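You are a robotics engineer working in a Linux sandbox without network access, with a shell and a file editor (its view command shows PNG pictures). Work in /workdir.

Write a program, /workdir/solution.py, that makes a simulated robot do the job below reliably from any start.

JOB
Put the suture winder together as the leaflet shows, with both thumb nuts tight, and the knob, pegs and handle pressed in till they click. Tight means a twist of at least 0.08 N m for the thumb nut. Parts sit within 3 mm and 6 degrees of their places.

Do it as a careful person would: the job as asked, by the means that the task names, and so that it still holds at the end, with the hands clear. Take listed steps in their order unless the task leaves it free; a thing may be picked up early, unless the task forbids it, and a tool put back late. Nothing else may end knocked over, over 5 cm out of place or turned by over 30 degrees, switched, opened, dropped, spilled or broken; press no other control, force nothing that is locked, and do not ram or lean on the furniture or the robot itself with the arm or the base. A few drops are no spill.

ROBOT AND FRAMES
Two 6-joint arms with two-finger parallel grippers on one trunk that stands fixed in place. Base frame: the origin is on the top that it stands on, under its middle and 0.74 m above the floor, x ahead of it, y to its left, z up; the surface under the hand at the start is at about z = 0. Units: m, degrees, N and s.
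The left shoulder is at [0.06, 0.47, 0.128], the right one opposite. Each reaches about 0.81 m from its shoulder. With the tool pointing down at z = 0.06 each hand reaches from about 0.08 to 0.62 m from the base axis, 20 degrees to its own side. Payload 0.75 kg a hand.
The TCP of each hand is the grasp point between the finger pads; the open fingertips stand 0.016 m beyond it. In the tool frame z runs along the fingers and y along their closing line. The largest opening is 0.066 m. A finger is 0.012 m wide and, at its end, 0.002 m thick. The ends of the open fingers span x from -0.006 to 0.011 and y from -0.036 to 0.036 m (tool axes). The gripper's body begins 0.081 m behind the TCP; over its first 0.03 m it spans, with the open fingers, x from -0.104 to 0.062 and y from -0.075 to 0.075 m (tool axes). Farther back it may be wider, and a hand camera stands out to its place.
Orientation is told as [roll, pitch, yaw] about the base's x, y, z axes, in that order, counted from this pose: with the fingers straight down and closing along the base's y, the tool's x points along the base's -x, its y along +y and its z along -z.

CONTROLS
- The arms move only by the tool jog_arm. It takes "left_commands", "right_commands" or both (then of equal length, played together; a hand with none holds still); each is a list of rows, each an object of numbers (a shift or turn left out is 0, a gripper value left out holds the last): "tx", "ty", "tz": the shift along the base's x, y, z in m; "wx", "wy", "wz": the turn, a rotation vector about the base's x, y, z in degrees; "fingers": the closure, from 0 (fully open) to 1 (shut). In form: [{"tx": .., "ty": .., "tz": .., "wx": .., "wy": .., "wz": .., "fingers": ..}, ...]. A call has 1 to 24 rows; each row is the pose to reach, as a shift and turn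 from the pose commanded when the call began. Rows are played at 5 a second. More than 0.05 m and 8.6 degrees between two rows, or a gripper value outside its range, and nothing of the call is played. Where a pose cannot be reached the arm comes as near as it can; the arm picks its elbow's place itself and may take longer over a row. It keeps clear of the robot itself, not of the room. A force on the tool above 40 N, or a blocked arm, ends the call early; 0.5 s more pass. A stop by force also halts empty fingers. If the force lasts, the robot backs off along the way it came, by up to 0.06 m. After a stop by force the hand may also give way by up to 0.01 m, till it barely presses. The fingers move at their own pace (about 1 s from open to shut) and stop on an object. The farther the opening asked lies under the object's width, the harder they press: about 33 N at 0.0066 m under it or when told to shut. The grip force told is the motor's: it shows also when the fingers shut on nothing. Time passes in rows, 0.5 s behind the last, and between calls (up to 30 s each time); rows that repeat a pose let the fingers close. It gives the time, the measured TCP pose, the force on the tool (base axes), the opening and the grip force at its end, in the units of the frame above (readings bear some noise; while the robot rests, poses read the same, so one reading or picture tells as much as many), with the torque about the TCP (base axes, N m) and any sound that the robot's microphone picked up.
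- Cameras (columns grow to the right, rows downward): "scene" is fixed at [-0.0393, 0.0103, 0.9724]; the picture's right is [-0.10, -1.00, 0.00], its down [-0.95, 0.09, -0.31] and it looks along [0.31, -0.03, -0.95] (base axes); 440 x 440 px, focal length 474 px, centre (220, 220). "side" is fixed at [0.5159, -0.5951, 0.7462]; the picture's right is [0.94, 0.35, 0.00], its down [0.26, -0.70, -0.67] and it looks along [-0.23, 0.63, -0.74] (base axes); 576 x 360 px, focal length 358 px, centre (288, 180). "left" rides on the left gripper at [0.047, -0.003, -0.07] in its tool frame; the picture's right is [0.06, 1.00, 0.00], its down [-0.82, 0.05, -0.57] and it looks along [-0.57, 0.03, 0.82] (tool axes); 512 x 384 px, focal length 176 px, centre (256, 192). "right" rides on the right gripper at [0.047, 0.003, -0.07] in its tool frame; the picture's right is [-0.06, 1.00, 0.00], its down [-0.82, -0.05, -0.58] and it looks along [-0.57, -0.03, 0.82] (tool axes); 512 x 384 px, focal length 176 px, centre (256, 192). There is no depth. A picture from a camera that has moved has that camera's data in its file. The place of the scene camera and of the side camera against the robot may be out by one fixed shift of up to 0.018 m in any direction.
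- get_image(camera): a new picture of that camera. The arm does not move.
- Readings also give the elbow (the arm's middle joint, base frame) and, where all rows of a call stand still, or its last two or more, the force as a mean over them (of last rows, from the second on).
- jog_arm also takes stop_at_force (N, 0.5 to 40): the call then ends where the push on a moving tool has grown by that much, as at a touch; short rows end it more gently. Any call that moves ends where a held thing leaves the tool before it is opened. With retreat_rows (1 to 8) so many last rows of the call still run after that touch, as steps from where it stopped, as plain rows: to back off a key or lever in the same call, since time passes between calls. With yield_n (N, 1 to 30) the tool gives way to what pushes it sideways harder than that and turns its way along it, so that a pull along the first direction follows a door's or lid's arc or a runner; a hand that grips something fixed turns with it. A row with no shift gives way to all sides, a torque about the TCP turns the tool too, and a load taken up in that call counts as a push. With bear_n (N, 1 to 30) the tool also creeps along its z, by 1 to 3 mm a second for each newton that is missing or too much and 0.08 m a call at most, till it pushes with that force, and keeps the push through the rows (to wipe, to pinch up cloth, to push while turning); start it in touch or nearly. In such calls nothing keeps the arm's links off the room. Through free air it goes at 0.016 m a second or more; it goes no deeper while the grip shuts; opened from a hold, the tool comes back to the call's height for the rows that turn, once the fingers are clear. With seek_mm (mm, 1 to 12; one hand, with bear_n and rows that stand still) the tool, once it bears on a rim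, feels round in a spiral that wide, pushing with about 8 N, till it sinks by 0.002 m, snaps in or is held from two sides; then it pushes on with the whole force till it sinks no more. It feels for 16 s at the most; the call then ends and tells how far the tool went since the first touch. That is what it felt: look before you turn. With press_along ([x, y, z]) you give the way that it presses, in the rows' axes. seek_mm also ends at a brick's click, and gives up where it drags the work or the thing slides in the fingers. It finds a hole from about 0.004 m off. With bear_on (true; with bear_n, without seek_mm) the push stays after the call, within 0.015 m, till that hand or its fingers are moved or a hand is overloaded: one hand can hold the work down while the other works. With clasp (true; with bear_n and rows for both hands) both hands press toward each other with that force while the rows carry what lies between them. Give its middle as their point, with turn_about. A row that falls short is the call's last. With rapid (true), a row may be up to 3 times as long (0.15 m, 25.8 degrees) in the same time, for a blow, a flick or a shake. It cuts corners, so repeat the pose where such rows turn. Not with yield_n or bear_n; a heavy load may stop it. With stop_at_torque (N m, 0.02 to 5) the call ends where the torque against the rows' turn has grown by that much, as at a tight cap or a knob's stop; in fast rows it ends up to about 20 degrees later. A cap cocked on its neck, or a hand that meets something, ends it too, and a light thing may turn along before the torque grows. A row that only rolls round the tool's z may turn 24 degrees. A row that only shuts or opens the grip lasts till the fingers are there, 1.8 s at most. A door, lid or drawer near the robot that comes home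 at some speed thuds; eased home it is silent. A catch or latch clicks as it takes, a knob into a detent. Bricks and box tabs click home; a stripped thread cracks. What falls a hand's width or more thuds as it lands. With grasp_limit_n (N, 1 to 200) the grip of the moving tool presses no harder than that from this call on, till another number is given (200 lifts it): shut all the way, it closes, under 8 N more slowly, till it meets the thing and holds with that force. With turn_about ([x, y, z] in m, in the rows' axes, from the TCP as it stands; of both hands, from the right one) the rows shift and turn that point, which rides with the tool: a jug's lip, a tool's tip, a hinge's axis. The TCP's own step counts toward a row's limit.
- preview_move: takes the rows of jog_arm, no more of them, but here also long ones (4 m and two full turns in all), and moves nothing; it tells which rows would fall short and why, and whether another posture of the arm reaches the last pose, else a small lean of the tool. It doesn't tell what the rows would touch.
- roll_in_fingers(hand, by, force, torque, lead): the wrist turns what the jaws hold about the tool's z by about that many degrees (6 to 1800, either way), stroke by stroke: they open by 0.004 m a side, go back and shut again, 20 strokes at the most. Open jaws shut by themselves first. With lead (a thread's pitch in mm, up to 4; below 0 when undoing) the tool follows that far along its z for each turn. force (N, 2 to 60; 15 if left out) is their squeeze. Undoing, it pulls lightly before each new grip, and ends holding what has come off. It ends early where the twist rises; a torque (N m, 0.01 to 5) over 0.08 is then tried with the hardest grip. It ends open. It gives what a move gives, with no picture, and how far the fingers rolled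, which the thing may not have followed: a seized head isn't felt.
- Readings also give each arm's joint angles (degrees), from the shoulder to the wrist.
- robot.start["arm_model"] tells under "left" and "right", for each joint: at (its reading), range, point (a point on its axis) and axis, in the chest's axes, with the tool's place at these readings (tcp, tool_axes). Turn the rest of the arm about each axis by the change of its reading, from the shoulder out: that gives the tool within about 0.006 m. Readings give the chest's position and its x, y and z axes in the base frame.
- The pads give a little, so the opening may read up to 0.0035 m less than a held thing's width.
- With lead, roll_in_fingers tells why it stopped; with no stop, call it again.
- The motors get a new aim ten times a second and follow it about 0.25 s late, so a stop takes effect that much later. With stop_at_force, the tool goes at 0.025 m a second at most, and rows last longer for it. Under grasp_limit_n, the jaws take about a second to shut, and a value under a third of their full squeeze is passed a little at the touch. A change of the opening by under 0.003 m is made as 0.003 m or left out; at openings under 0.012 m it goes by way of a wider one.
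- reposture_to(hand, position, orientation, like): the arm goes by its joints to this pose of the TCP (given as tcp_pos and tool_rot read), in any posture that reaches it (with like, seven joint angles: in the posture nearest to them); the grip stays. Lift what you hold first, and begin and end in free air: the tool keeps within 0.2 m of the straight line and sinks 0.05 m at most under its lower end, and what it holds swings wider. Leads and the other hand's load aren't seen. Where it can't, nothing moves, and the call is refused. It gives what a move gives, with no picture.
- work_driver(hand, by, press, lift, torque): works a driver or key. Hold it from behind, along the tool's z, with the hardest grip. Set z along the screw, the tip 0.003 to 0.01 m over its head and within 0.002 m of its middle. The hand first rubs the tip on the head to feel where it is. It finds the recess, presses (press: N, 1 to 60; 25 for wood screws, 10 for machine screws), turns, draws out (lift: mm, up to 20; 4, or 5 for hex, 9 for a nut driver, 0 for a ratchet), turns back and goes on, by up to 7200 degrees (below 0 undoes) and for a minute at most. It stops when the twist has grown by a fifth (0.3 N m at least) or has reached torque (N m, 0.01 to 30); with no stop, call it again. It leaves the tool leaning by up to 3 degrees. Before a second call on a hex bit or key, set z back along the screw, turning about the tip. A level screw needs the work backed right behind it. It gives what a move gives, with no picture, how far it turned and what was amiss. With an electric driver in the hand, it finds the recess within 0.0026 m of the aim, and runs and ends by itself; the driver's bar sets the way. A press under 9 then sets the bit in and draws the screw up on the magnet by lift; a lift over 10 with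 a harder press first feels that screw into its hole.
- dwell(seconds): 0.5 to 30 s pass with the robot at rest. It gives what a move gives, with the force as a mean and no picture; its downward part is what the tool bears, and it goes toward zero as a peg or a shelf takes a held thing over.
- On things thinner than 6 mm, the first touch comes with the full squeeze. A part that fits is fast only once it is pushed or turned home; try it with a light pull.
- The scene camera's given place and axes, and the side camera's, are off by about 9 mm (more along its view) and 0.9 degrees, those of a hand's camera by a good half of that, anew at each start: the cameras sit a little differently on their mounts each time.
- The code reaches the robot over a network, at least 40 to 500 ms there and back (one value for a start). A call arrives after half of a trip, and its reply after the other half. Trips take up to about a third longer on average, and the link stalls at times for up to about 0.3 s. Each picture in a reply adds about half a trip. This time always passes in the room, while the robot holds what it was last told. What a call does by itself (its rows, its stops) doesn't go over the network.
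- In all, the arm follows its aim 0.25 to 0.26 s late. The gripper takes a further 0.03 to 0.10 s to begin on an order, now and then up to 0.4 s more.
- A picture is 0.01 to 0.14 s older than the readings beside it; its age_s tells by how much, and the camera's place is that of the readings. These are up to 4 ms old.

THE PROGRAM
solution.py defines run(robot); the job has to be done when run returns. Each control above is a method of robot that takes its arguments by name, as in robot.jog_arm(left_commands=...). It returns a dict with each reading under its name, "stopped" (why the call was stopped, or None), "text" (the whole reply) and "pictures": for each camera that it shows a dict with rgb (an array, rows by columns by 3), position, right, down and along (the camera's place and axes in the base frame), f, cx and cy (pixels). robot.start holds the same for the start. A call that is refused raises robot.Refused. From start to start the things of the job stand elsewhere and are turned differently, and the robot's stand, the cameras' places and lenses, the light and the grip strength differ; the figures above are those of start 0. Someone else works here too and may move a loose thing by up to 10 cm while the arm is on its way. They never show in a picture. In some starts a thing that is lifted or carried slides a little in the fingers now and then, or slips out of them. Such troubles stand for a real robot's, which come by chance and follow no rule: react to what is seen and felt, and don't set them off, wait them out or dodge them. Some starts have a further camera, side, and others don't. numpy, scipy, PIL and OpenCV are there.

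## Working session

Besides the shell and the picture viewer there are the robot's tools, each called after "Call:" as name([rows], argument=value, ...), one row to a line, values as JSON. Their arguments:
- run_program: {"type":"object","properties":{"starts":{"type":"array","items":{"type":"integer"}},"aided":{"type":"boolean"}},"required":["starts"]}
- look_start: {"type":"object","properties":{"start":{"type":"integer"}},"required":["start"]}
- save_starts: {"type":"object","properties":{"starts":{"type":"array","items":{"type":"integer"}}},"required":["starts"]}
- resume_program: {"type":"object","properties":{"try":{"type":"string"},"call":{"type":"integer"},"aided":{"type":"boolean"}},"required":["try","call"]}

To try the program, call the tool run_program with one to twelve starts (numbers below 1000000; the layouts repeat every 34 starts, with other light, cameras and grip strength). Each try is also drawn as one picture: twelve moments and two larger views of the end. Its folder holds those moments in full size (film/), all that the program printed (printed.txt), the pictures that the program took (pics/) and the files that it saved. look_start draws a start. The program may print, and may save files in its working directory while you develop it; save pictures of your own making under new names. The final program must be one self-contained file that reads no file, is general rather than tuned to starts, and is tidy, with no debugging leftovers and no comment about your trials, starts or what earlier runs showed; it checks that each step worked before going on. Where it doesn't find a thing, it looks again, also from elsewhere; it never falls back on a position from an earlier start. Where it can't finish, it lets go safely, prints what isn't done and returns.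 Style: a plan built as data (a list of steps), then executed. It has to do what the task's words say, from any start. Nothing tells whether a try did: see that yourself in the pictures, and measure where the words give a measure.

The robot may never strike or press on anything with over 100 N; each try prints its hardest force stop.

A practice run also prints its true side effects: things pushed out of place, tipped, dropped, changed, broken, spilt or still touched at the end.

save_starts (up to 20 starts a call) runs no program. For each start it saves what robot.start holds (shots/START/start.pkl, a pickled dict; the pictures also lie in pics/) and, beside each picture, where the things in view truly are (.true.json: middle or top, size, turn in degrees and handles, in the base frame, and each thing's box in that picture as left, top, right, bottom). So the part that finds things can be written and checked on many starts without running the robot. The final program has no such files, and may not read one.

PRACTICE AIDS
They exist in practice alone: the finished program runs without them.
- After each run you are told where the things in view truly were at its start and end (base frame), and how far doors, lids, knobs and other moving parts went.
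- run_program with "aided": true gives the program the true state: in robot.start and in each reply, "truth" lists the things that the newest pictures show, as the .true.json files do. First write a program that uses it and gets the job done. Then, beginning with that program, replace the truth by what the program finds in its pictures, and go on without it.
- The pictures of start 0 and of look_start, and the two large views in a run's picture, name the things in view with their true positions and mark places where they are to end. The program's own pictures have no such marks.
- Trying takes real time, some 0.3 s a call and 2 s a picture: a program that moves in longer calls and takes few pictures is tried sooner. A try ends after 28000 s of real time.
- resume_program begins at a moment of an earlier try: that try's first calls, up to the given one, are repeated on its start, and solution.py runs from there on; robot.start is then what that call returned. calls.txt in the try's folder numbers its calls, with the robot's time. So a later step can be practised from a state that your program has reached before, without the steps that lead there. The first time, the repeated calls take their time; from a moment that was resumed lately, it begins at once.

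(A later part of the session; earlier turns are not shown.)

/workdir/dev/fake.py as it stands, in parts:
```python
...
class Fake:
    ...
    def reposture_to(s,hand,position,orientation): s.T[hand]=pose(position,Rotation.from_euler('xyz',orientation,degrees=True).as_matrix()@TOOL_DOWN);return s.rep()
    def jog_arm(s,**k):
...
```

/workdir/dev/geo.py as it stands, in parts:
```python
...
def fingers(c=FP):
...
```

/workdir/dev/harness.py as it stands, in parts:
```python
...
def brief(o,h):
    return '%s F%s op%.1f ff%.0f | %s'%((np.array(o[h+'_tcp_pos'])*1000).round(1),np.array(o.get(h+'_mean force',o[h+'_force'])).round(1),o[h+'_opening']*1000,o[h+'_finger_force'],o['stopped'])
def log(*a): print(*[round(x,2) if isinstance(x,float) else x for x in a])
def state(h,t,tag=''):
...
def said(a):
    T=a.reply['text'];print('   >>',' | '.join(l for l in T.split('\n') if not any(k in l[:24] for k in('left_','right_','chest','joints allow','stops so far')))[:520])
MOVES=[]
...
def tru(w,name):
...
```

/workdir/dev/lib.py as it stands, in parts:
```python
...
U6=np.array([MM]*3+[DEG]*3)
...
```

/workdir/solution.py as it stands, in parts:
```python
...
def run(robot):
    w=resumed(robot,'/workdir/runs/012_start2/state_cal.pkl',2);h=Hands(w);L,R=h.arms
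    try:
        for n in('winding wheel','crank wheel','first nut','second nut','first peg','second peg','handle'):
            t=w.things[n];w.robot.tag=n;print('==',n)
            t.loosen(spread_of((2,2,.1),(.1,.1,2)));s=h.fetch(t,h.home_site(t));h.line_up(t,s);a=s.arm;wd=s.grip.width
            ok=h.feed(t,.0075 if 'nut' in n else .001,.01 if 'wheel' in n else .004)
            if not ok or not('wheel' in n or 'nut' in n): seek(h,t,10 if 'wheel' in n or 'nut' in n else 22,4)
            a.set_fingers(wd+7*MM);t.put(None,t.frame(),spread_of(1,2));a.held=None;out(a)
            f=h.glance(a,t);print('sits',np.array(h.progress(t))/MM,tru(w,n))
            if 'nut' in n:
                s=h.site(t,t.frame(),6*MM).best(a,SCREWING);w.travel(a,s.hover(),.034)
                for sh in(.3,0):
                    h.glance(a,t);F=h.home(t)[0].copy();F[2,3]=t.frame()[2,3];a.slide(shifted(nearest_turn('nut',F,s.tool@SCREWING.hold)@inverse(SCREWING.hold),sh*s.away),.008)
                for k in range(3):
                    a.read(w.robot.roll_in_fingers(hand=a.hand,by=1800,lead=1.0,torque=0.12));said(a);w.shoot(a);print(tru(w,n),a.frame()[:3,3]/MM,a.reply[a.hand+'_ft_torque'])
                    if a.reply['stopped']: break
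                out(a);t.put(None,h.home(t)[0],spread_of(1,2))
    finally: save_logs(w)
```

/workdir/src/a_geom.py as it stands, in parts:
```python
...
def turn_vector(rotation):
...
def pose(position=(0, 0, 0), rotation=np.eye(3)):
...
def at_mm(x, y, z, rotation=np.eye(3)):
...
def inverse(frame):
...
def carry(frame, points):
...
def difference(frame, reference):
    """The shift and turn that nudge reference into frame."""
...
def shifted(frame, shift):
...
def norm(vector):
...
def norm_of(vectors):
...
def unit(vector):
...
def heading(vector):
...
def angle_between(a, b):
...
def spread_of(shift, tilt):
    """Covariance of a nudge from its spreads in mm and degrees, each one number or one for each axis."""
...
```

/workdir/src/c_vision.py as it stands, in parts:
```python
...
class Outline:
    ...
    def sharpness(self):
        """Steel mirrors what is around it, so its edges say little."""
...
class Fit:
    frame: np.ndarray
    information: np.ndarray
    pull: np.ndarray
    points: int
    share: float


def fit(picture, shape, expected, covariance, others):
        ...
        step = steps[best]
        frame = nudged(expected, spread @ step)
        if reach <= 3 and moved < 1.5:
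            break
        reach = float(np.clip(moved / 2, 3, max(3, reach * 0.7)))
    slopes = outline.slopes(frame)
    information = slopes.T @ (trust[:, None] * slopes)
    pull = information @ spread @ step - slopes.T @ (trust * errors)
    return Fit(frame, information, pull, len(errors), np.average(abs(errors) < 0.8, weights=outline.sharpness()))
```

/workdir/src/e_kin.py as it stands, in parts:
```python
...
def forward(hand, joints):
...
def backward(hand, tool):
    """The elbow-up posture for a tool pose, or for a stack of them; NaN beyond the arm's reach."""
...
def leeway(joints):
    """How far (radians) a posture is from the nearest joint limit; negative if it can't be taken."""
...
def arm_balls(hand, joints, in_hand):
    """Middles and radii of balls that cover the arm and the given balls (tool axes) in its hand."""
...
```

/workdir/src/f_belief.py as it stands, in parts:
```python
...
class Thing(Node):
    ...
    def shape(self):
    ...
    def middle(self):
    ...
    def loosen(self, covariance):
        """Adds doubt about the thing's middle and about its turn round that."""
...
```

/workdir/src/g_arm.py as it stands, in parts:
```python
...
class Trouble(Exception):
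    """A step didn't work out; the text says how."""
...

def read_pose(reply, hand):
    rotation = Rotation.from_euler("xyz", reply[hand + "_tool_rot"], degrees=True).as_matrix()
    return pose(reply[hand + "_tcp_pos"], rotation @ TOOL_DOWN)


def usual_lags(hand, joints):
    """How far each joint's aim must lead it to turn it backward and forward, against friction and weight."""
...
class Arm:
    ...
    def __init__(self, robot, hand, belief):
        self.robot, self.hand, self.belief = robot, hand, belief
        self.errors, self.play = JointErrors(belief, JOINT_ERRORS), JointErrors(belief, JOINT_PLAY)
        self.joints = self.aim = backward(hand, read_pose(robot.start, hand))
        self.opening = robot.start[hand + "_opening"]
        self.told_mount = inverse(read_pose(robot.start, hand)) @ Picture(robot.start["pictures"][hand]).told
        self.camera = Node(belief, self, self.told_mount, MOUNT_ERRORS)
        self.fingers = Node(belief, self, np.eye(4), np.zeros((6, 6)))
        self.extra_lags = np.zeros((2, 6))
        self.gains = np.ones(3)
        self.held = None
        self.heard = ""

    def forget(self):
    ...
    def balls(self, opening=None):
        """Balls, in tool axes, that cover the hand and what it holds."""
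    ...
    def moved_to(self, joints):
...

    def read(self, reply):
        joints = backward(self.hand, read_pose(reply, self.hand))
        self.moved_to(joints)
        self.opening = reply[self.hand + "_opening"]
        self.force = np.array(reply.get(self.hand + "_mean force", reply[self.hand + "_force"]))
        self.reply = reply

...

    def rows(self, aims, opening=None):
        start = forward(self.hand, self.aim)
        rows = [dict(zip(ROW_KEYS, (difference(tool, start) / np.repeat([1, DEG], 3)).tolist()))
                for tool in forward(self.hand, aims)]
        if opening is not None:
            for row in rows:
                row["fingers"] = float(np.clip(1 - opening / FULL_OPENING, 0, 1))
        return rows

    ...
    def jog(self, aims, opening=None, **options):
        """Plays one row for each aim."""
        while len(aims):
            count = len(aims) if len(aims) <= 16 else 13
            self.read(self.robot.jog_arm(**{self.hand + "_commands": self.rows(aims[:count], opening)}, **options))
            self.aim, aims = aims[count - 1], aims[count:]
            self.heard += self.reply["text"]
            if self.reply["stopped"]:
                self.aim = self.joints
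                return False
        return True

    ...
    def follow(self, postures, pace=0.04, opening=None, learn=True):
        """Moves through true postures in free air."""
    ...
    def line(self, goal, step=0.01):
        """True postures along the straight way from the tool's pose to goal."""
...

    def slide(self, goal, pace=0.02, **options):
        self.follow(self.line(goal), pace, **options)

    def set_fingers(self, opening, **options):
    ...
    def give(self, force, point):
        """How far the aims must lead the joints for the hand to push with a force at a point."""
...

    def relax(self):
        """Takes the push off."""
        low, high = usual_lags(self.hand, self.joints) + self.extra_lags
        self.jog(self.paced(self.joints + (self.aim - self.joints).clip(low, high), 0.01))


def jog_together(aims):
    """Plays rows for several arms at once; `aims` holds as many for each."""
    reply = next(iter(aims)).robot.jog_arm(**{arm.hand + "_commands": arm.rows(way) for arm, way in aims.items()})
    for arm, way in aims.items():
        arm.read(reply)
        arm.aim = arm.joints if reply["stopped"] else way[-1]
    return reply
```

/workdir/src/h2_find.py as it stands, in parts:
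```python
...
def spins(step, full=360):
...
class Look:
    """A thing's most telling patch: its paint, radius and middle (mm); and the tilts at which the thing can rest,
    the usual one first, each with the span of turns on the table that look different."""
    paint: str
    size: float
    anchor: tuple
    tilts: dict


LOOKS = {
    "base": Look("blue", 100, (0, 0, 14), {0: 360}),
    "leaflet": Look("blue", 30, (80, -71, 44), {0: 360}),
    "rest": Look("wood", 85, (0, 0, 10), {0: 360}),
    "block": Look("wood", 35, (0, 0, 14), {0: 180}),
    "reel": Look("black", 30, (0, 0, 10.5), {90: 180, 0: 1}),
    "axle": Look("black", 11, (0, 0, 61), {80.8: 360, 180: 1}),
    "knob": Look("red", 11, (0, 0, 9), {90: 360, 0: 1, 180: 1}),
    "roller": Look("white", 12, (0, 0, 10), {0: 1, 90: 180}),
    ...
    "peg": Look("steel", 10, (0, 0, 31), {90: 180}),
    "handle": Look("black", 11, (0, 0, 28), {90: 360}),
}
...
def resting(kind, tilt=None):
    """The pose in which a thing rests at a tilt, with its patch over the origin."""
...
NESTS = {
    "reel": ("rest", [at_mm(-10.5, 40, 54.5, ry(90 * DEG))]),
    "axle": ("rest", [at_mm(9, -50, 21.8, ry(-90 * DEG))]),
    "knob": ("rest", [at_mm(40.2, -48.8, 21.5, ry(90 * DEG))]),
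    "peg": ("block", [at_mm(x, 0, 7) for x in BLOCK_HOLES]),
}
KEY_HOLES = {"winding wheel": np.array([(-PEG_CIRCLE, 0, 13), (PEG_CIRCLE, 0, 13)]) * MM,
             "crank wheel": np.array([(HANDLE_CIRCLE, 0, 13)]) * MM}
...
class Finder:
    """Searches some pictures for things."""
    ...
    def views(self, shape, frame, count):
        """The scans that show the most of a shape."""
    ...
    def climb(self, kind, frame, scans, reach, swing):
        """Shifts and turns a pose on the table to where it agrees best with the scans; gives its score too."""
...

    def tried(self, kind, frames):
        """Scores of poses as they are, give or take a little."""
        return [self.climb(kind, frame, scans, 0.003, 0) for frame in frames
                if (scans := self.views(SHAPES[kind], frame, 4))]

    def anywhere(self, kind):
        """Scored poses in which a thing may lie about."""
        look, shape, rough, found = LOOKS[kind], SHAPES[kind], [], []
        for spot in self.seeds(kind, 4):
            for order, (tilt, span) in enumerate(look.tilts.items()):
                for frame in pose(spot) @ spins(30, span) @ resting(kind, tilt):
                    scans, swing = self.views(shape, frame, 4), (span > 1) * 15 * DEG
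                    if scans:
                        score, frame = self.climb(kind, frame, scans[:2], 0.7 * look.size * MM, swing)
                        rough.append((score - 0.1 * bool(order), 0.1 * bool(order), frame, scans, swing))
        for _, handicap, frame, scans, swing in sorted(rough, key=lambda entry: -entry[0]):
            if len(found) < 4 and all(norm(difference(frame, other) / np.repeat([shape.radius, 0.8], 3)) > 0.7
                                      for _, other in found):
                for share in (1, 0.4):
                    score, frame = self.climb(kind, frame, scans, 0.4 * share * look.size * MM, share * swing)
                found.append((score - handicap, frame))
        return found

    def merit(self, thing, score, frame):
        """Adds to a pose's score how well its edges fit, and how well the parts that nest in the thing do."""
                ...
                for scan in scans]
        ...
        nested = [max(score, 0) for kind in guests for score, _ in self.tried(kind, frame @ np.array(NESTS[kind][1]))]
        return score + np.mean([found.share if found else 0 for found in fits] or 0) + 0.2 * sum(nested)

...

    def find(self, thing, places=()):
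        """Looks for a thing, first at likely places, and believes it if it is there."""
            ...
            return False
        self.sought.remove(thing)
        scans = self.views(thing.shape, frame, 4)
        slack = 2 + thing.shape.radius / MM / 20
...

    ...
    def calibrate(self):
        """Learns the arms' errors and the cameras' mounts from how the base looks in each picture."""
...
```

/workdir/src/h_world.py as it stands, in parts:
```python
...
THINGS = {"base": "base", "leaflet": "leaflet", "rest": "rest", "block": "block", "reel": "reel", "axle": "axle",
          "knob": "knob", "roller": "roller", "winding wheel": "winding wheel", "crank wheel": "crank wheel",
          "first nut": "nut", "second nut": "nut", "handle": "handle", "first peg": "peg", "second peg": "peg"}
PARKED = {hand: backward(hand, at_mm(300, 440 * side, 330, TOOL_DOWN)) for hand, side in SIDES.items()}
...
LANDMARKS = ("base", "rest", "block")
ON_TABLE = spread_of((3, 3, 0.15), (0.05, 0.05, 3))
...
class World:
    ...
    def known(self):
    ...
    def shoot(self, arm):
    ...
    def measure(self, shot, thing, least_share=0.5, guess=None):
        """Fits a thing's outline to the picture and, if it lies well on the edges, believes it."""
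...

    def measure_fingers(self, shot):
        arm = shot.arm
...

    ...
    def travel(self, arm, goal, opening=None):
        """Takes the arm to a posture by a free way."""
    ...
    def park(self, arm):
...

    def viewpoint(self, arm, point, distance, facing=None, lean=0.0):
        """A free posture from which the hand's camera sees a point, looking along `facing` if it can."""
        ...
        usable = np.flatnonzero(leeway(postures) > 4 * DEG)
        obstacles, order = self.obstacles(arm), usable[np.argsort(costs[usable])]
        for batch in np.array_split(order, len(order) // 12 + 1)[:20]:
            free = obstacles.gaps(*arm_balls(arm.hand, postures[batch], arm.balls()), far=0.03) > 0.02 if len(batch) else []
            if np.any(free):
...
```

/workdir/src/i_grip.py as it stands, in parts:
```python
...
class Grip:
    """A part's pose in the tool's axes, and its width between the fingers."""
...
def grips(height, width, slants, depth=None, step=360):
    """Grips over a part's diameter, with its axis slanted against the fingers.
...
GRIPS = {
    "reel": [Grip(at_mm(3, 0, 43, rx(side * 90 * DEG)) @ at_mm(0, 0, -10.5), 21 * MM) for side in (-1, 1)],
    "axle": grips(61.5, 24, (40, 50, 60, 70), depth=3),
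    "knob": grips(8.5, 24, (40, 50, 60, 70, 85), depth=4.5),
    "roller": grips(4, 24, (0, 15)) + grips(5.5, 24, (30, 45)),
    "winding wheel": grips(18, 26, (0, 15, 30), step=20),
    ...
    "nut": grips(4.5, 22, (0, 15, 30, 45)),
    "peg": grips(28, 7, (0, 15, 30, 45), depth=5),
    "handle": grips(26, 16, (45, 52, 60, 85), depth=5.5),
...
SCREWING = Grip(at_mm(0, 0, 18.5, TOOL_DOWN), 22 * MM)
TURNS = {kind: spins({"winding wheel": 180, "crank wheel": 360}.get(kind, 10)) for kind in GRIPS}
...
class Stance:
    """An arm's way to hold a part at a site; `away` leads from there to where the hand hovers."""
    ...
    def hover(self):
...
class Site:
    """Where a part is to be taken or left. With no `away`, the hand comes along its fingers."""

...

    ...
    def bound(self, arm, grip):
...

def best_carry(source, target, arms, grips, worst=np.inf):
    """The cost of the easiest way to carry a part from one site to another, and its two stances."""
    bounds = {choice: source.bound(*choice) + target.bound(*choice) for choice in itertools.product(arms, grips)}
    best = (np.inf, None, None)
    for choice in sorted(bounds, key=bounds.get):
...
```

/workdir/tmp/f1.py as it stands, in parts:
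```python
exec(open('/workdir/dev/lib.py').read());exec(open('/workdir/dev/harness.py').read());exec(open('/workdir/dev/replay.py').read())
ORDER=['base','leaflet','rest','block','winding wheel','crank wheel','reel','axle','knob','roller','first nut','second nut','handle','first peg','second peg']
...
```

```bash
cd /workdir; python3 - <<'E'
p='src/c_vision.py';s=open(p).read()
s=s.replace('''    points: int
    share: float
''','''    points: int
    share: float
    plain_share: float
''').replace('''    return Fit(frame, information, pull, len(errors), np.average(abs(errors) < 0.8, weights=outline.sharpness()))''','''    close = abs(errors) < 0.8
    return Fit(frame, information, pull, len(errors), np.average(close, weights=outline.sharpness()), close.mean())''')
open(p,'w').write(s)

p='src/h2_find.py';s=open(p).read()
s=s.replace('''    the usual one first, each with the span of turns on the table that look different."""''','''    the usual one first, each with the span of turns on the table that look different; and the turn after which
    it looks nearly the same."""''').replace('''    tilts: dict
''','''    tilts: dict
    twin: float = 360
''')
for k,t in(('(0, 0, 14), {0: 360})',180),('(0, 0, 10), {0: 360})',90),('{90: 360, 0: 1, 180: 1})',180),('(0, 0, 28), {90: 360})',180)):
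    assert k in s;s=s.replace(k,k[:-1]+f', {t})')
a=s.index('    def tried(');b=s.index('    def anywhere(')
s=s[:a]+'''    def tried(self, kind, frames):
        """Scores of poses as they are, give or take a little."""
        return [self.climb(kind, frame, scans, 0.005, 0) for frame in frames
                if (scans := self.views(SHAPES[kind], frame, 4))]

'''+s[b:]
s=s.replace("np.mean([found.share if found else 0 for found in fits] or 0) + 0.2 * sum(nested)","np.mean([found.plain_share if found else 0 for found in fits] or 0) + 0.5 * sum(nested)")
a=s.index('    def find(');b=s.index('        self.sought.remove(thing)')
s=s[:a]+'''    def choose(self, thing, places):
        """The best pose for a thing, at one of some likely places or else anywhere; None if none will do."""
        look, enough = LOOKS[thing.kind], 0.65 if thing.kind == "peg" else 1.2
        taken = [other.middle() for other in self.world.known() if other.kind == thing.kind and other not in self.sought]

        def rated(scored, bonus=0.0):
            return [(self.merit(thing, score, frame) + bonus, frame) for score, frame in scored
                    if score > -0.3 and all(norm(carry(frame, thing.shape.middle) - spot) > 0.012 for spot in taken)]

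        found = rated(self.tried(thing.kind, places), 0.3)
        if max([merit for merit, _ in found], default=0) < enough:
            found += rated(self.anywhere(thing.kind))
        log("find", thing.name, len(self.scans), str([(round(float(score), 2), (carry(f, thing.shape.middle) / MM).round().astype(int).tolist()) for score, f in sorted(found, key=lambda e: -e[0])[:3]]).replace(" ", ""))
        merit, frame = max(found, key=lambda entry: entry[0], default=(0, None))
        if merit < min(enough, 0.8):
            return None
        if look.twin < 360 and frame[2, 3] < 0.04 and not any(norm(frame - place) < 0.01 for place in places[1:]):
            pivot = pose(carry(frame, np.array(look.anchor) * MM))
            found = rated(self.tried(thing.kind, pivot @ spins(look.twin) @ inverse(pivot) @ frame))
            log("  twins", [round(float(m), 2) for m, _ in found])
            frame = max(found, key=lambda entry: entry[0], default=(0, frame))[1]
        return frame

    def find(self, thing, places=()):
        """Looks for a thing, first where it was, at the given places and in its nests; believes it if it is there."""
        host, nests = NESTS.get(thing.kind, ("base", []))
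        nests = [self.world.things[host].frame() @ nest for nest in nests]
        frame = self.choose(thing, [thing.frame()] * thing.known + list(places) + nests)
        if frame is None:
            return False
'''+s[b:]
s=s.replace('''        if look.twin < 360 and frame[2, 3] < 0.04 and not any(norm(frame - place) < 0.01 for place in places[1:]):''','''        if look.twin < 360 and carry(frame, thing.shape.middle)[2] < thing.shape.radius + 0.002:''')
open(p,'w').write(s)

p='src/g_arm.py';s=open(p).read()
a=s.index('    def read(self, reply):');b=s.index('    def rows(')
s=s[:a]+'''    def read(self, reply, aim):
        """Takes in a call's reply; `aim` is what the call commanded unless it says otherwise."""
        self.moved_to(backward(self.hand, read_pose(reply, self.hand)))
        self.reply, self.opening = reply, reply[self.hand + "_opening"]
        self.force = np.array(reply[self.hand + "_force"])
        self.aim = self.joints if "commanded pose is now the measured" in reply["text"] else aim
        self.clicks += any(word in str(reply.get("heard", "")) for word in ("snap", "click"))

    def check_hold(self):
        if self.held and (self.opening < 0.4 * self.held_width or "left the tool" in str(self.reply["stopped"])):
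            raise Slipped(f"the {self.release().name} slipped out of the {self.hand} hand")

    def release(self):
        thing, self.held = self.held, None
        thing.put(None, thing.frame(), spread_of(1.5, 2))
        return thing

    def take_aim(self, aim):
        """Sets the command outright, by the joints."""
        tool = forward(self.hand, aim)
        angles = Rotation.from_matrix(tool[:3, :3] @ TOOL_DOWN).as_euler("xyz", degrees=True)
        self.read(self.robot.reposture_to(hand=self.hand, position=tool[:3, 3].tolist(), orientation=angles.tolist()), aim)

    def act(self, tool, **options):
        """Calls one of the robot's own routines, which shift the command by an amount that they don't tell."""
        reply = getattr(self.robot, tool)(**options)
        self.read(reply, None)
        if self.aim is None:
            self.take_aim(self.joints + (usual_lags(self.hand, self.joints) + self.extra_lags).mean(0))
        self.check_hold()
        return reply

'''+s[b:]
s=s.replace('''            self.read(self.robot.jog_arm(**{self.hand + "_commands": self.rows(aims[:count], opening)}, **options))
            self.aim, aims = aims[count - 1], aims[count:]
            self.heard += self.reply["text"]
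            if self.reply["stopped"]:
                self.aim = self.joints
                return False
''','''            rows = self.rows(aims[:count], opening)
            self.read(self.robot.jog_arm(**{self.hand + "_commands": rows}, **options), aims[count - 1])
            self.check_hold()
            if self.reply["stopped"]:
                return False
            aims = aims[count:]
''')
s=s.replace('''        self.held = None
        self.heard = ""
''','''        self.held, self.held_width, self.clicks = None, 0.0, 0
        self.reply, self.force = robot.start, np.zeros(3)
''')
s=s.replace('''def read_pose(''','''class Slipped(Trouble):
    """A hand lost what it held."""


def read_pose(''')
s=s.replace('''    def slide(self, goal, pace=0.02, **options):
        self.follow(self.line(goal), pace, **options)
''','''    def slide(self, goal, pace=0.02, within=np.inf, **options):
        """Goes straight to a pose, and again if it ends further off than `within`."""
        for _ in range(3):
            self.follow(self.line(goal), pace, **options)
            if norm(difference(goal, self.frame())[:3]) < within:
                return
''')
s=s.replace('''        arm.read(reply)
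        arm.aim = arm.joints if reply["stopped"] else way[-1]
    return reply''','''        arm.read(reply, way[-1])
    for arm in aims:
        arm.check_hold()
    return reply''')
open(p,'w').write(s)

p='src/h_world.py';s=open(p).read()
s=s.replace('''    def measure_fingers(''','''    def track(self, shot, thing, doubt):
        """Measures a thing that may have shifted by about `doubt` or, failing that, by a good deal more."""
        for scale, least_share in ((1, 0.68), (3.5, 0.5)):
            thing.loosen(doubt * scale ** 2)
            if found := self.measure(shot, thing, least_share):
                return found
        return None

    def measure_fingers(''')
s=s.replace('''    def viewpoint(self, arm, point, distance, facing=None, lean=0.0):''','''    def bring(self, arm, goal, opening=None):
        """Takes an arm to a posture with the other one out of its way."""
        self.park(self.other(arm))
        self.travel(arm, goal, opening)

    def viewpoint(self, arm, point, distance, facing=None, lean=0.0):''')
s=s.replace("obstacles, order = self.obstacles(arm), usable[np.argsort(costs[usable])]","obstacles = self.obstacles(arm, other_at=PARKED[self.other(arm).hand])\n        order = usable[np.argsort(costs[usable])]")
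s=s.replace("arm_balls(arm.hand, postures[batch], arm.balls()), far=0.03)","arm_balls(arm.hand, postures[batch], arm.balls(FULL_OPENING)), far=0.03)")
open(p,'w').write(s)
p='src/i_grip.py';s=open(p).read()
s=s.replace('''"peg": grips(28, 7, (0, 15, 30, 45), depth=5),''','''"peg": grips(28, 7, (0, 15, 30, 45), depth=5) + grips(36, 7, (45, 55), depth=2.5),''')
s=s.replace('''def best_carry(source, target, arms, grips, worst=np.inf):''','''def best_carry(source, target, worst=np.inf):''').replace('''    bounds = {choice: source.bound(*choice) + target.bound(*choice) for choice in itertools.product(arms, grips)}''','''    bounds = {choice: source.bound(*choice) + target.bound(*choice)
              for choice in itertools.product(target.obstacles, GRIPS[target.kind])}''')
s=s.replace('''    """Where a part is to be taken or left. With no `away`, the hand comes along its fingers."""''','''    """Where a part is to be taken or left, with the obstacles for each arm that may do it.

    With no `away`, the hand comes along its fingers.
    """''')
open(p,'w').write(s)
E
cat > src/h3_eyes.py <<'E'


# ---------------------------------------------------------------- looking about

# Points on the left half of the table (x, y) and the way the camera faces there; the right arm mirrors them.
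SWEEPS = (((0.52, 0.27, 0), (0.3, 0.27, 0), (0.08, 0.25, 0), (0.15, 0.02, -90), (0.42, 0.02, -90)),
          ((0.45, 0.42, 60), (0.3, 0.1, 180), (0.0, 0.2, -150), (-0.17, 0.3, -130), (-0.15, 0.1, -120)))
BASE_VIEWS = ((-90, 0), (0, 30), (170, 15), (60, 30))
SURVEY_RANGE, BASE_RANGE, CLOSE_RANGE = 0.42, 0.25, 0.16


class Eyes:
    def __init__(self, world):
        self.world, self.things, self.arms = world, world.things, list(world.arms.values())

    def view(self, arm, point, distance, facing=None, lean=15):
        """A list with the picture of a point from some distance; empty if the arm can't get there."""
        facing = None if facing is None else facing * SIDES[arm.hand] * DEG
        posture = self.world.viewpoint(arm, point, distance, facing, lean * DEG)
        if posture is None:
            return []
        try:
            self.world.bring(arm, posture, FULL_OPENING)
        except Trouble as trouble:
            print(f"Skipping a view: {trouble}.")
            return []
        return [self.world.shoot(arm)]

    def sweep(self, spots):
        return [shot for arm in self.arms for x, y, facing in spots
                for shot in self.view(arm, np.array([x, y * SIDES[arm.hand], 0]), SURVEY_RANGE, facing, 0)]

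    def close_view(self, point, distance=CLOSE_RANGE, **options):
        for arm in sorted(self.arms, key=lambda arm: norm(point - SHOULDERS[arm.hand])):
            if shots := self.view(arm, point, distance, **options):
                return shots
        return []

    def search(self, shots, names):
        """Looks for things in some pictures; gives the names of those that aren't there."""
        finder = Finder(self.world, shots, [self.things[name] for name in names])
        return [name for name in names if not finder.find(self.things[name])]

    def look_round(self):
        """Finds the base, calibrates both arms on it, and finds everything else."""
        world, base = self.world, self.things["base"]
        for arm in self.arms:
            tool = arm.frame()
            arm.take_aim(backward(arm.hand, shifted(tool, max(0.33 - tool[2, 3], 0) * EZ)))
        shots, sweeps = self.sweep(SWEEPS[0]), list(SWEEPS[1:])

        def insist(names):
            while (names := self.search(shots, names)) and sweeps:
                shots.extend(self.sweep(sweeps.pop()))
            return names

        if insist(["base"]):
            raise Trouble("the base is nowhere to be seen")
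        Finder(world, shots, [base]).calibrate()
        insist(["leaflet"])
        shots += [shot for arm in self.arms for facing, lean in BASE_VIEWS
                  for shot in self.view(arm, base.middle(), BASE_RANGE, facing, lean)]
        if len(Finder(world, shots, [base]).calibrate()) < len(self.arms):
            raise Trouble("the hand cameras can't make out the base")
        for name in insist([name for name in THINGS if name != "base"]):
            print(f"The {name} hasn't been seen yet.")

    def glance(self, arm):
        """Takes a picture and checks the calibration on the landmarks in it; gives those that are in place too."""
        shot = self.world.shoot(arm)
        landmarks = [self.things[name] for name in LANDMARKS if self.things[name].known]
        return shot, [thing for thing in landmarks if self.world.measure(shot, thing)]

    def moved(self, shot):
        """Names of the large things that fill a good part of a picture and don't lie on its edges."""
        names = []
        for thing in (self.things[name] for name in (*LANDMARKS, "leaflet") if self.things[name].known):
            found = self.world.measure(shot, thing, 0)
            if found and found.points > 80 and found.share < 0.3:
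                names.append(thing.name)
        return names

    def locate(self, thing, places=()):
        """Makes sure where a thing is: looks closely where it was, then round that spot, then all over."""
        def spot():
            return thing.middle().clip(None, [1, 1, 0.07])

        wider = [lambda: [shot for arm in self.arms for shot in self.view(arm, spot(), 0.3, lean=0)] * thing.known,
                 lambda: self.close_view(spot(), 0.22, facing=-90, lean=30) + self.close_view(spot(), 0.22, facing=90, lean=30)]
        wider += [functools.partial(self.sweep, spots) for spots in SWEEPS]
        shots = []
        for _ in range(4):
            if thing.known:
                aimed = spot()
                shots = shots + self.close_view(aimed)
                for shot in shots[-1:]:
                    self.search([shot], self.moved(shot)) if self.moved(shot) else None
                if Finder(self.world, shots[-1:], [thing]).find(thing, places):
                    if norm(spot() - aimed) < 0.05:
                        return
                    continue
            while wider:
                shots += wider.pop(0)()
                if Finder(self.world, shots, [thing]).find(thing, places):
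                    break
            else:
                break
        raise Trouble(f"the {thing.name} is nowhere to be seen")
E
cat > src/j_skill.py <<'E'


# ---------------------------------------------------------------- taking and leaving parts

HOVER = 0.014
AT_REST = spread_of((1, 1, 0.3), (0.3, 0.3, 1.5))
IN_FINGERS = spread_of((0.7, 0.1, 0.7), (0.3, 2, 0.5))
REVERSIBLE = ("roller", "nut", "peg")


def nearest_turn(kind, frame, wanted):
    """Of the poses in which the part looks as at frame, the one that is turned least against `wanted`."""
    relative = frame[:3, :3].T @ wanted[:3, :3]
    angle = np.arctan2(relative[1, 0] - relative[0, 1], relative[0, 0] + relative[1, 1])
    step = 2 * np.pi / len(TURNS[kind]) if len(TURNS[kind]) < 3 else 1e-6
    return frame @ pose(rotation=rz(step * np.round(angle / step)))


class Hands:
    def __init__(self, world):
        self.world, self.things, self.arms, self.eyes = world, world.things, list(world.arms.values()), Eyes(world)

    def site(self, thing, frame, slack, away=None):
        obstacles = {arm: self.world.obstacles(arm, [thing], PARKED[self.world.other(arm).hand]) for arm in self.arms}
        return Site(thing.kind, frame, obstacles, slack, away)

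    def glance(self, arm):
        """Takes a picture and checks how the part lies in the fingers; gives the landmarks seen in place too."""
        shot, landmarks = self.eyes.glance(arm)
        if arm.held:
            found = self.world.track(shot, arm.held, IN_FINGERS)
            log("   in hand", found and round(found.share, 2), difference(arm.held.local, self.planned) / U6, [t.name for t in landmarks])
        return shot, landmarks

    def reach(self, thing, stance, frame=None):
        """Brings the open fingers from where they hover to round a part, looking twice on the way."""
        arm, grip = stance.arm, stance.grip
        host = self.things.get(NESTS.get(thing.kind, ("",))[0])
        for share in (0.35, 0):
            shot, landmarks = self.glance(arm)
            found = self.world.track(shot, thing, AT_REST)
            log("   reach", found and round(found.share, 2), [t.name for t in landmarks])
            if not found and not (thing.kind == "peg" and host in landmarks) and not (frame and landmarks):
                raise Trouble(f"the {thing.name} isn't where it was seen")
            tool = nearest_turn(thing.kind, frame() if frame else thing.frame(), stance.tool @ grip.hold) @ inverse(grip.hold)
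            arm.slide(shifted(tool, share * stance.away), 0.01, 0.002 if share == 0 else np.inf)

    def close(self, thing, stance):
        arm = stance.arm
        arm.set_fingers(0)
        log("   closed", arm.opening / MM, arm.reply[arm.hand + "_finger_force"])
        if not -4 * MM < arm.opening - stance.grip.width < 1.5 * MM:
            raise Trouble(f"the fingers didn't shut squarely on the {thing.name}")

    def take(self, thing, stance):
        arm, grip = stance.arm, stance.grip
        self.world.bring(arm, stance.hover(), min(grip.width + 14 * MM, FULL_OPENING))
        self.reach(thing, stance)
        self.close(thing, stance)
        local = inverse(arm.frame()) @ nearest_turn(thing.kind, thing.frame(), arm.frame() @ grip.hold)
        hold = shifted(grip.hold, (local[:3, 3] - grip.hold[:3, 3]) * [1, 0, 1])
        thing.put(arm, arm.frame() @ hold, spread_of((1, 0.3, 1), (1.5, 3, 1.5)))
        arm.held, arm.held_width = thing, grip.width
        self.planned = grip.hold  # dev

    def pick_up(self, thing, stance):
        self.take(thing, stance)
        stance.arm.slide(shifted(stance.arm.frame(), 0.035 * EZ), 0.008)
        self.glance(stance.arm)

    def stance_at(self, site, thing):
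        """How the arm that holds a part can bring it to a site, as it now lies in the fingers."""
        arm = thing.parent
        if arm not in site.obstacles:
            return Stance(arm, None, None, None, np.inf)
        return site.best(arm, Grip(thing.local, arm.held_width))

    def tool_for(self, thing, frame):
        return nearest_turn(thing.kind, frame, thing.frame()) @ inverse(thing.local)

    def back_off(self, arm):
        """Opens the fingers a little and draws them back."""
        if arm.held:
            arm.release()
        arm.set_fingers(min(arm.opening + 9 * MM, FULL_OPENING))
        tool = arm.frame()
        ways = [shifted(tool, length * way) for length in (0.04, 0.025) for way in (-tool[:3, 2], EZ)]
        arm.slide(next((goal for goal in ways if leeway(backward(arm.hand, goal)) > 0), ways[-1]), 0.01)

    def perches(self, thing):
        """Sites on free parts of the table where a part can be left and taken anew."""
        points = np.vstack([other.points()[::7, :2] for other in self.world.known() if other is not thing])
        rim = ConvexHull(np.vstack([points, [shoulder[:2] for shoulder in SHOULDERS.values()]])).equations
        spots = np.mgrid[0.1:0.6:0.015, -0.4:0.4:0.015].reshape(2, -1).T
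        room = np.min([cKDTree(points).query(spots)[0], norm_of(spots) - 0.06,
                       -(spots @ rim[:, :2].T + rim[:, 2]).max(1) + 0.02], 0) - thing.shape.radius
        reach = np.max([norm_of(spots - shoulder[:2]) for shoulder in SHOULDERS.values()], 0)
        merit = np.where(room > 0.015, room.clip(0, 0.07) - 0.2 * reach, -np.inf)
        lies = resting(thing.kind)
        lies = shifted(lies, -carry(lies, thing.shape.middle) * [1, 1, 0])
        obstacles = self.site(thing, lies, 0).obstacles
        for _ in range(8):
            if np.isinf(merit.max()):
                return
            spot = spots[merit.argmax()]
            merit[norm_of(spots - spot) < 0.08] = -np.inf
            for spin in spins(30 if lies[2, 2] < 0.5 else 60 if thing.kind in KEY_HOLES else 360):
                yield Site(thing.kind, pose((*spot, 0)) @ spin @ lies, obstacles, 6 * MM, 0.04 * EZ)

    def put_down(self, thing, target=None):
        """Leaves the held part on the table, if need be so that it can be taken to a target from there."""
        cost, stance = np.inf, None
        for perch in self.perches(thing):
            there = self.stance_at(perch, thing)
            if there.cost < cost:
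                total = there.cost + (min(best_carry(perch, target, cost - there.cost)[0], 50) if target else 0)
                if total < cost:
                    cost, stance = total, there
        log("   put down", cost)
        if stance is None:
            raise Trouble(f"there is no place to put the {thing.name} down")
        arm, frame = stance.arm, stance.tool @ stance.grip.hold
        self.world.bring(arm, stance.hover())
        self.glance(arm)
        tool = self.tool_for(thing, frame)
        arm.slide(shifted(tool, 0.008 * EZ), 0.01)
        arm.slide(shifted(tool, -0.002 * EZ), 0.004, learn=False)
        frame = nearest_turn(thing.kind, frame, thing.frame())
        self.back_off(arm)
        thing.put(None, frame, ON_TABLE)

    def first_stance(self, thing, target):
        """How to take a part for a target, and whether it must be left on the table and taken anew on the way."""
        frames = [thing.frame()]
        if thing.kind in REVERSIBLE and frames[0][2, 2] < 0.5:
            frames.append(frames[0] @ pose(2 * thing.shape.middle, rx(np.pi)))
        best = (np.inf, None, False, None)
        for frame in frames:
            source = self.site(thing, frame, 7 * MM)
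            cost, first, _ = best_carry(source, target)
            best = min(best, (cost, first, False, frame), key=lambda entry: entry[0])
            for perch in self.perches(thing) if best[0] > 3.5 else []:
                there, first, _ = best_carry(source, perch, best[0] - 2.5)
                if first:
                    cost = there + 2.5 + best_carry(perch, target, best[0] - 2.5 - there)[0]
                    best = min(best, (cost, first, True, frame), key=lambda entry: entry[0])
        cost, first, detour, frame = best
        log("   plan", cost, first and first.arm.hand, "detour" * detour)
        if first is None:
            raise Trouble(f"no hand can take the {thing.name} where it lies")
        if frame is not frames[0]:
            thing.put(None, frame, AT_REST)
        return first, detour

    def fetch(self, thing, target):
        """Takes a part and gives the stance in which it comes to the target."""
        for _ in range(4):
            detour = False
            if not isinstance(thing.parent, Arm):
                first, detour = self.first_stance(thing, target)
                self.pick_up(thing, first)
            last = self.stance_at(target, thing)
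            if last.cost < (3 if detour else 12):
                return last
            self.put_down(thing, target)
            self.eyes.locate(thing)
        raise Trouble(f"no hand can bring the {thing.name} to its place")


# ---------------------------------------------------------------- fitting parts

@dataclass(frozen=True, eq=False)
class Seat:
    """Where a part belongs, in the axes of the thing that takes it; its way there from the first touch; and how
    much of that way is left when it has slid as far as it goes without force."""
    host: str
    frame: np.ndarray
    stroke: np.ndarray
    left: float


def seat(host, place, stroke, left=0.0, rotation=np.eye(3)):
    return Seat(host, at_mm(*place, rotation), np.array(stroke) * MM, left * MM)


SEATS = {
    "reel": seat("base", (CHEEKS[0] - 10.5, CHEEKS[1], 60), (0, 0, -65), 1, ry(90 * DEG)),
    "axle": seat("base", (CHEEKS[0] - CHEEK_FACE + 53, *CHEEKS[1:]), (53, 0, 0), 0, ry(-90 * DEG)),
    "knob": seat("base", (CHEEKS[0] + CHEEK_FACE + 0.9, *CHEEKS[1:]), (-15, 0, 0), 2.5, ry(90 * DEG)),
    "roller": seat("base", (*POST, 52), (0, 0, -26), 1),
    "winding wheel": seat("base", (*STUDS[0], 18), (0, 0, -39.7), 1),
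    "crank wheel": seat("base", (*STUDS[1], 18), (0, 0, -39.7), 1),
    "first nut": seat("base", (*STUDS[0], 46), (0, 0, -11.7), 6.5),
    "second nut": seat("base", (*STUDS[1], 46), (0, 0, -11.7), 6.5),
    "handle": seat("crank wheel", (HANDLE_CIRCLE, 0, 1.5), (0, 0, -11.5), 3),
    "first peg": seat("winding wheel", (PEG_CIRCLE, 0, 1), (0, 0, -12), 3),
    "second peg": seat("winding wheel", (-PEG_CIRCLE, 0, 1), (0, 0, -12), 3),
}
TRIES = 7
PITCH, TIGHT = 1.0, 0.13


class Fitter(Hands):
    def home(self, thing):
        """A part's place and its stroke, in the robot's axes."""
        host = self.things[SEATS[thing.name].host].frame()
        return host @ SEATS[thing.name].frame, host[:3, :3] @ SEATS[thing.name].stroke

    def home_site(self, thing):
        frame, stroke = self.home(thing)
        return self.site(thing, frame, 2.5 * MM, -stroke - HOVER * unit(stroke))

    def progress(self, thing):
        """How far a part is short of its place along the stroke, and how far its leading end is off to the side."""
        frame, stroke = self.home(thing)
        off = frame[:3, 3] - thing.frame()[:3, 3]
        short = off @ unit(stroke)
        return short, norm(off - short * unit(stroke))

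    def engaged(self, thing):
        (frame, stroke), (short, aside) = self.home(thing), self.progress(thing)
        lean = angle_between(frame[:3, 2], thing.frame()[:3, 2])
        return -0.006 < short < norm(stroke) - 0.002 and aside < 0.0045 and min(lean, np.pi - lean) < 12 * DEG

    def seated(self, thing):
        frame, seat = self.home(thing)[0], SEATS[thing.name]
        twist = norm(difference(nearest_turn(thing.kind, frame, thing.frame()), thing.frame())[3:])
        log("   seated?", np.array(self.progress(thing)) / MM, twist / DEG)
        return (self.engaged(thing) and self.progress(thing)[0] < seat.left + 0.0045
                and (thing.kind not in KEY_HOLES or twist < 5 * DEG))

    def fix(self, thing):
        """Takes a part to be in its place for good."""
        frame = self.home(thing)[0]
        if thing.kind in KEY_HOLES:
            frame = pose(frame[:3, 3], rz(heading(thing.frame()[:3, 0])))
        thing.put(self.things[SEATS[thing.name].host], frame, spread_of(0.3, (0.2, 0.2, 2)))

    def clicks(self):
        return sum(arm.clicks for arm in self.arms)

    def line_up(self, thing):
        arm, host = thing.parent, self.things[SEATS[thing.name].host]
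        for gap in (0.007, 0.002):
            shot, landmarks = self.glance(arm)
            if host.name != "base":
                landmarks += [self.world.track(shot, host, spread_of(0.1, (0.05, 0.05, 2))) and self.things["base"]]
            if self.things["base"] not in landmarks and "base" in self.eyes.moved(shot):
                raise Trouble("the base isn't where it was seen")
            frame, stroke = self.home(thing)
            arm.slide(shifted(self.tool_for(thing, frame), -stroke - gap * unit(stroke)), 0.005,
                      0.0015 if gap < 0.005 else np.inf)

    def feed(self, thing, last_tool):
        """Slides the held part along its stroke as far as it goes without force; False if it sticks before."""
        arm, way, left = thing.parent, unit(self.home(thing)[1]), SEATS[thing.name].left
        short = self.progress(thing)[0]
        while short > left + 0.0007:
            goal = max(short - 0.005, left - 0.0015)
            arm.slide(shifted(last_tool, -goal * way), 0.0025, learn=False)
            before, short = short, self.progress(thing)[0]
            state(self, thing, "   feed")
            if before - short < 0.25 * (before - goal):
                return short < left + 0.003
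        return True

    def seek(self, thing, force):
        """Lets the hand feel round for the hole and push on."""
        arm = thing.parent
        reply = arm.act("jog_arm", bear_n=force, seek_mm=4, press_along=unit(self.home(thing)[1]).tolist(),
                        **{arm.hand + "_commands": [{"tx": 0}] * 2})
        said(reply); state(self, thing, "   seek")  # dev

    def slide_in(self, thing):
        arm, (frame, stroke) = thing.parent, self.home(thing)
        last_tool = shifted(arm.frame(), self.progress(thing)[0] * unit(stroke))
        if not self.engaged(thing):
            self.line_up(thing)
            last_tool = self.tool_for(thing, self.home(thing)[0])
        if not self.feed(thing, last_tool):
            self.seek(thing, 10)
            if not self.feed(thing, shifted(arm.frame(), self.progress(thing)[0] * unit(stroke))):
                raise Trouble(f"the {thing.name} sticks")

    def press(self, thing, backer=None):
        """Pushes the held part ever harder, against the backing hand if there is one, till it clicks."""
        way, point, heard = unit(self.home(thing)[1]), thing.middle(), self.clicks()
        pushes = {thing.parent: way, backer: -way} if backer else {thing.parent: way}
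        aims = {arm: arm.aim for arm in pushes}
        for force in range(4, 41, 4):
            goals = {arm: aims[arm] + arm.give(force * push, point) for arm, push in pushes.items()}
            reply = jog_together({arm: np.linspace(arm.aim, goal, 4)[[1, 2, 3, 3]] for arm, goal in goals.items()})
            state(self, thing, f"   press {force} {reply.get('heard', '')}")
            if self.clicks() > heard or reply["stopped"] or max(norm(arm.force) for arm in pushes) > 34:
                break
        jog_together({arm: np.linspace(arm.aim, arm.eased(), 3)[1:] for arm in pushes})

    def bracing(self, thing, backed):
        """The stance in which one hand backs a part, and the site at which the other presses the thing onto it."""
        head, source, options = self.site(backed, backed.frame(), 4 * MM), self.site(thing, thing.frame(), 7 * MM), []
        for arm in self.arms:
            other = self.world.other(arm)
            backs = sorted((head.best(other, grip) for grip in GRIPS[backed.kind]), key=lambda stance: stance.cost)
            for back in (back for back in backs[:4] if back.cost < np.inf):
                target = self.home_site(thing)
                target.obstacles = {arm: self.world.obstacles(arm, [thing], backward(other.hand, back.tool))}
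                cost = min(target.best(arm, grip).cost for grip in GRIPS[thing.kind]) + 4
                direct = self.stance_at(target, thing).cost if isinstance(thing.parent, Arm) else best_carry(source, target, cost)[0]
                options.append((back.cost + min(cost, direct), back, target))
        cost, back, target = min(options, key=lambda option: option[0], default=(np.inf, None, None))
        log("   bracing", cost, back and back.arm.hand)
        if cost == np.inf:
            raise Trouble(f"the hands can't get at both ends of the {backed.name}")
        return back, target

    def grasp_engaged(self, thing, target):
        """Takes hold of a part that is already on its way in."""
        here = Site(thing.kind, thing.frame(), target.obstacles, 4 * MM)
        first = best_carry(here, Site(thing.kind, target.frame, target.obstacles, 2.5 * MM, 0 * EZ))[1]
        if first is None:
            raise Trouble(f"no hand can get at the {thing.name}")
        self.take(thing, first)

    def attempt(self, thing, clicks, backed):
        back, target = self.bracing(thing, backed) if backed else (None, self.home_site(thing))
        if self.engaged(thing) and not isinstance(thing.parent, Arm):
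            self.grasp_engaged(thing, target)
        else:
            stance = self.fetch(thing, target)
            self.world.bring(stance.arm, stance.hover())
        arm = thing.parent
        if back:
            self.world.travel(back.arm, back.hover(), back.grip.width + 10 * MM)
            self.reach(backed, back, backed.frame)
            self.close(backed, back)
        heard = self.clicks()
        self.slide_in(thing)
        if clicks and self.clicks() == heard:
            self.press(thing, back and back.arm)
        if thing.kind in KEY_HOLES:
            self.glance(arm)
            turned = nearest_turn(thing.kind, self.home(thing)[0], thing.frame())
            arm.slide(pose(thing.frame()[:3, 3], turned[:3, :3]) @ inverse(thing.local), learn=False)
        self.back_off(arm)
        if back:
            self.back_off(back.arm)
        return self.world.track(self.glance(arm)[0], thing, AT_REST)

    def recover(self, thing):
        """Gets the hands clear after a mishap; a part that is still held stays in the hand."""
        for arm in self.arms:
            if arm.held and self.progress(thing)[1] < 0.01:
                stroke = self.home(thing)[1]
                out = norm(stroke) + HOVER - self.progress(thing)[0]
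                arm.slide(shifted(arm.frame(), -max(out, 0.002) * unit(stroke)), 0.005, learn=False)
            elif not arm.held and arm.frame()[2, 3] < 0.17:
                self.back_off(arm)

    def mount(self, name, clicks=False, backed=None):
        """Puts a part in its place, trying again after mishaps."""
        thing, heard, seen, mishap = self.things[name], self.clicks(), False, False
        for number in range(TRIES):
            try:
                if mishap:
                    mishap = False
                    self.recover(thing)
                    if isinstance(thing.parent, Arm) and number % 2 == 0:
                        self.put_down(thing)
                        self.eyes.locate(self.things["base"])
                clicked = clicks and self.clicks() > heard
                if not (seen or clicked or isinstance(thing.parent, Arm)):
                    frame, stroke = self.home(thing)
                    self.eyes.locate(thing, [shifted(frame, -share * stroke) for share in (0.1, 0.55)] * bool(number))
                if clicked or (not clicks and not isinstance(thing.parent, Arm) and self.seated(thing)):
                    return self.fix(thing)
                seen = self.attempt(thing, clicks, self.things.get(backed)) and self.seated(thing)
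            except Trouble as trouble:
                print(f"Mishap with the {name}: {trouble}.")
                seen, mishap = False, True
        raise Trouble(f"the {name} won't go into its place")

    def tighten(self, name):
        nut = self.things[name]
        rise = SEATS[name].left

        def frame():
            return shifted(self.home(nut)[0], rise * EZ)

        nut.put(nut.parent, frame(), AT_REST)
        site = self.site(nut, frame(), 6 * MM)
        stance = min((site.best(arm, SCREWING) for arm in self.arms), key=lambda stance: stance.cost)
        arm = stance.arm
        self.world.bring(arm, stance.hover(), 34 * MM)
        self.reach(nut, stance, frame)
        for _ in range(8):
            reply = arm.act("roll_in_fingers", hand=arm.hand, by=1800, lead=PITCH, torque=TIGHT)
            said(reply); self.world.shoot(arm); log(tru(self.world, name), carry(inverse(self.things["base"].frame()), arm.frame()[:3, 3]) / MM, turn_vector(arm.frame()[:3, :3] @ TOOL_DOWN) / DEG)  # dev
            if reply["stopped"]:
                break
        self.back_off(arm)
        self.fix(nut)
E
python3 - <<'E'
p='/workdir/src/g_arm.py';s=open(p).read()
a=s.index('    def relax(');b=s.index('def jog_together')
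s=s[:a]+'''    def eased(self):
        """The aim with the push taken off."""
        low, high = usual_lags(self.hand, self.joints) + self.extra_lags
        return self.joints + (self.aim - self.joints).clip(low, high)


'''+s[b:]
open(p,'w').write(s)
p='/workdir/dev/harness.py';s=open(p).read()
s=s.replace("T=a.reply['text'];","T=a['text'];")
s=s.replace("def log(*a): print(*[round(x,2) if isinstance(x,float) else x for x in a])","def log(*a): print(' '.join(str(round(float(x),2) if isinstance(x,float) else x) for x in a).replace('np.float64',''))")
open(p,'w').write(s)
E
python3 tmp/f1.py 2 26| awk '/^find/{printf "%s",$0;next}{print}' | grep -v calib | cut -c1-130 | grep -A1 "rest\|handle\|peg"
```

```text
Traceback (most recent call last):
  File "/workdir/tmp/f1.py", line 19, in <module>
    t0=time.time();B=w.things['base'];F=Finder(w,shots,[B]);ok=F.find(B);print(s,'base',ok,F.scores,err(w,'base',TF),'%.1fs'%(time.time()-t0))
                                                                                           ^^^^^^^^
AttributeError: 'Finder' object has no attribute 'scores'
```

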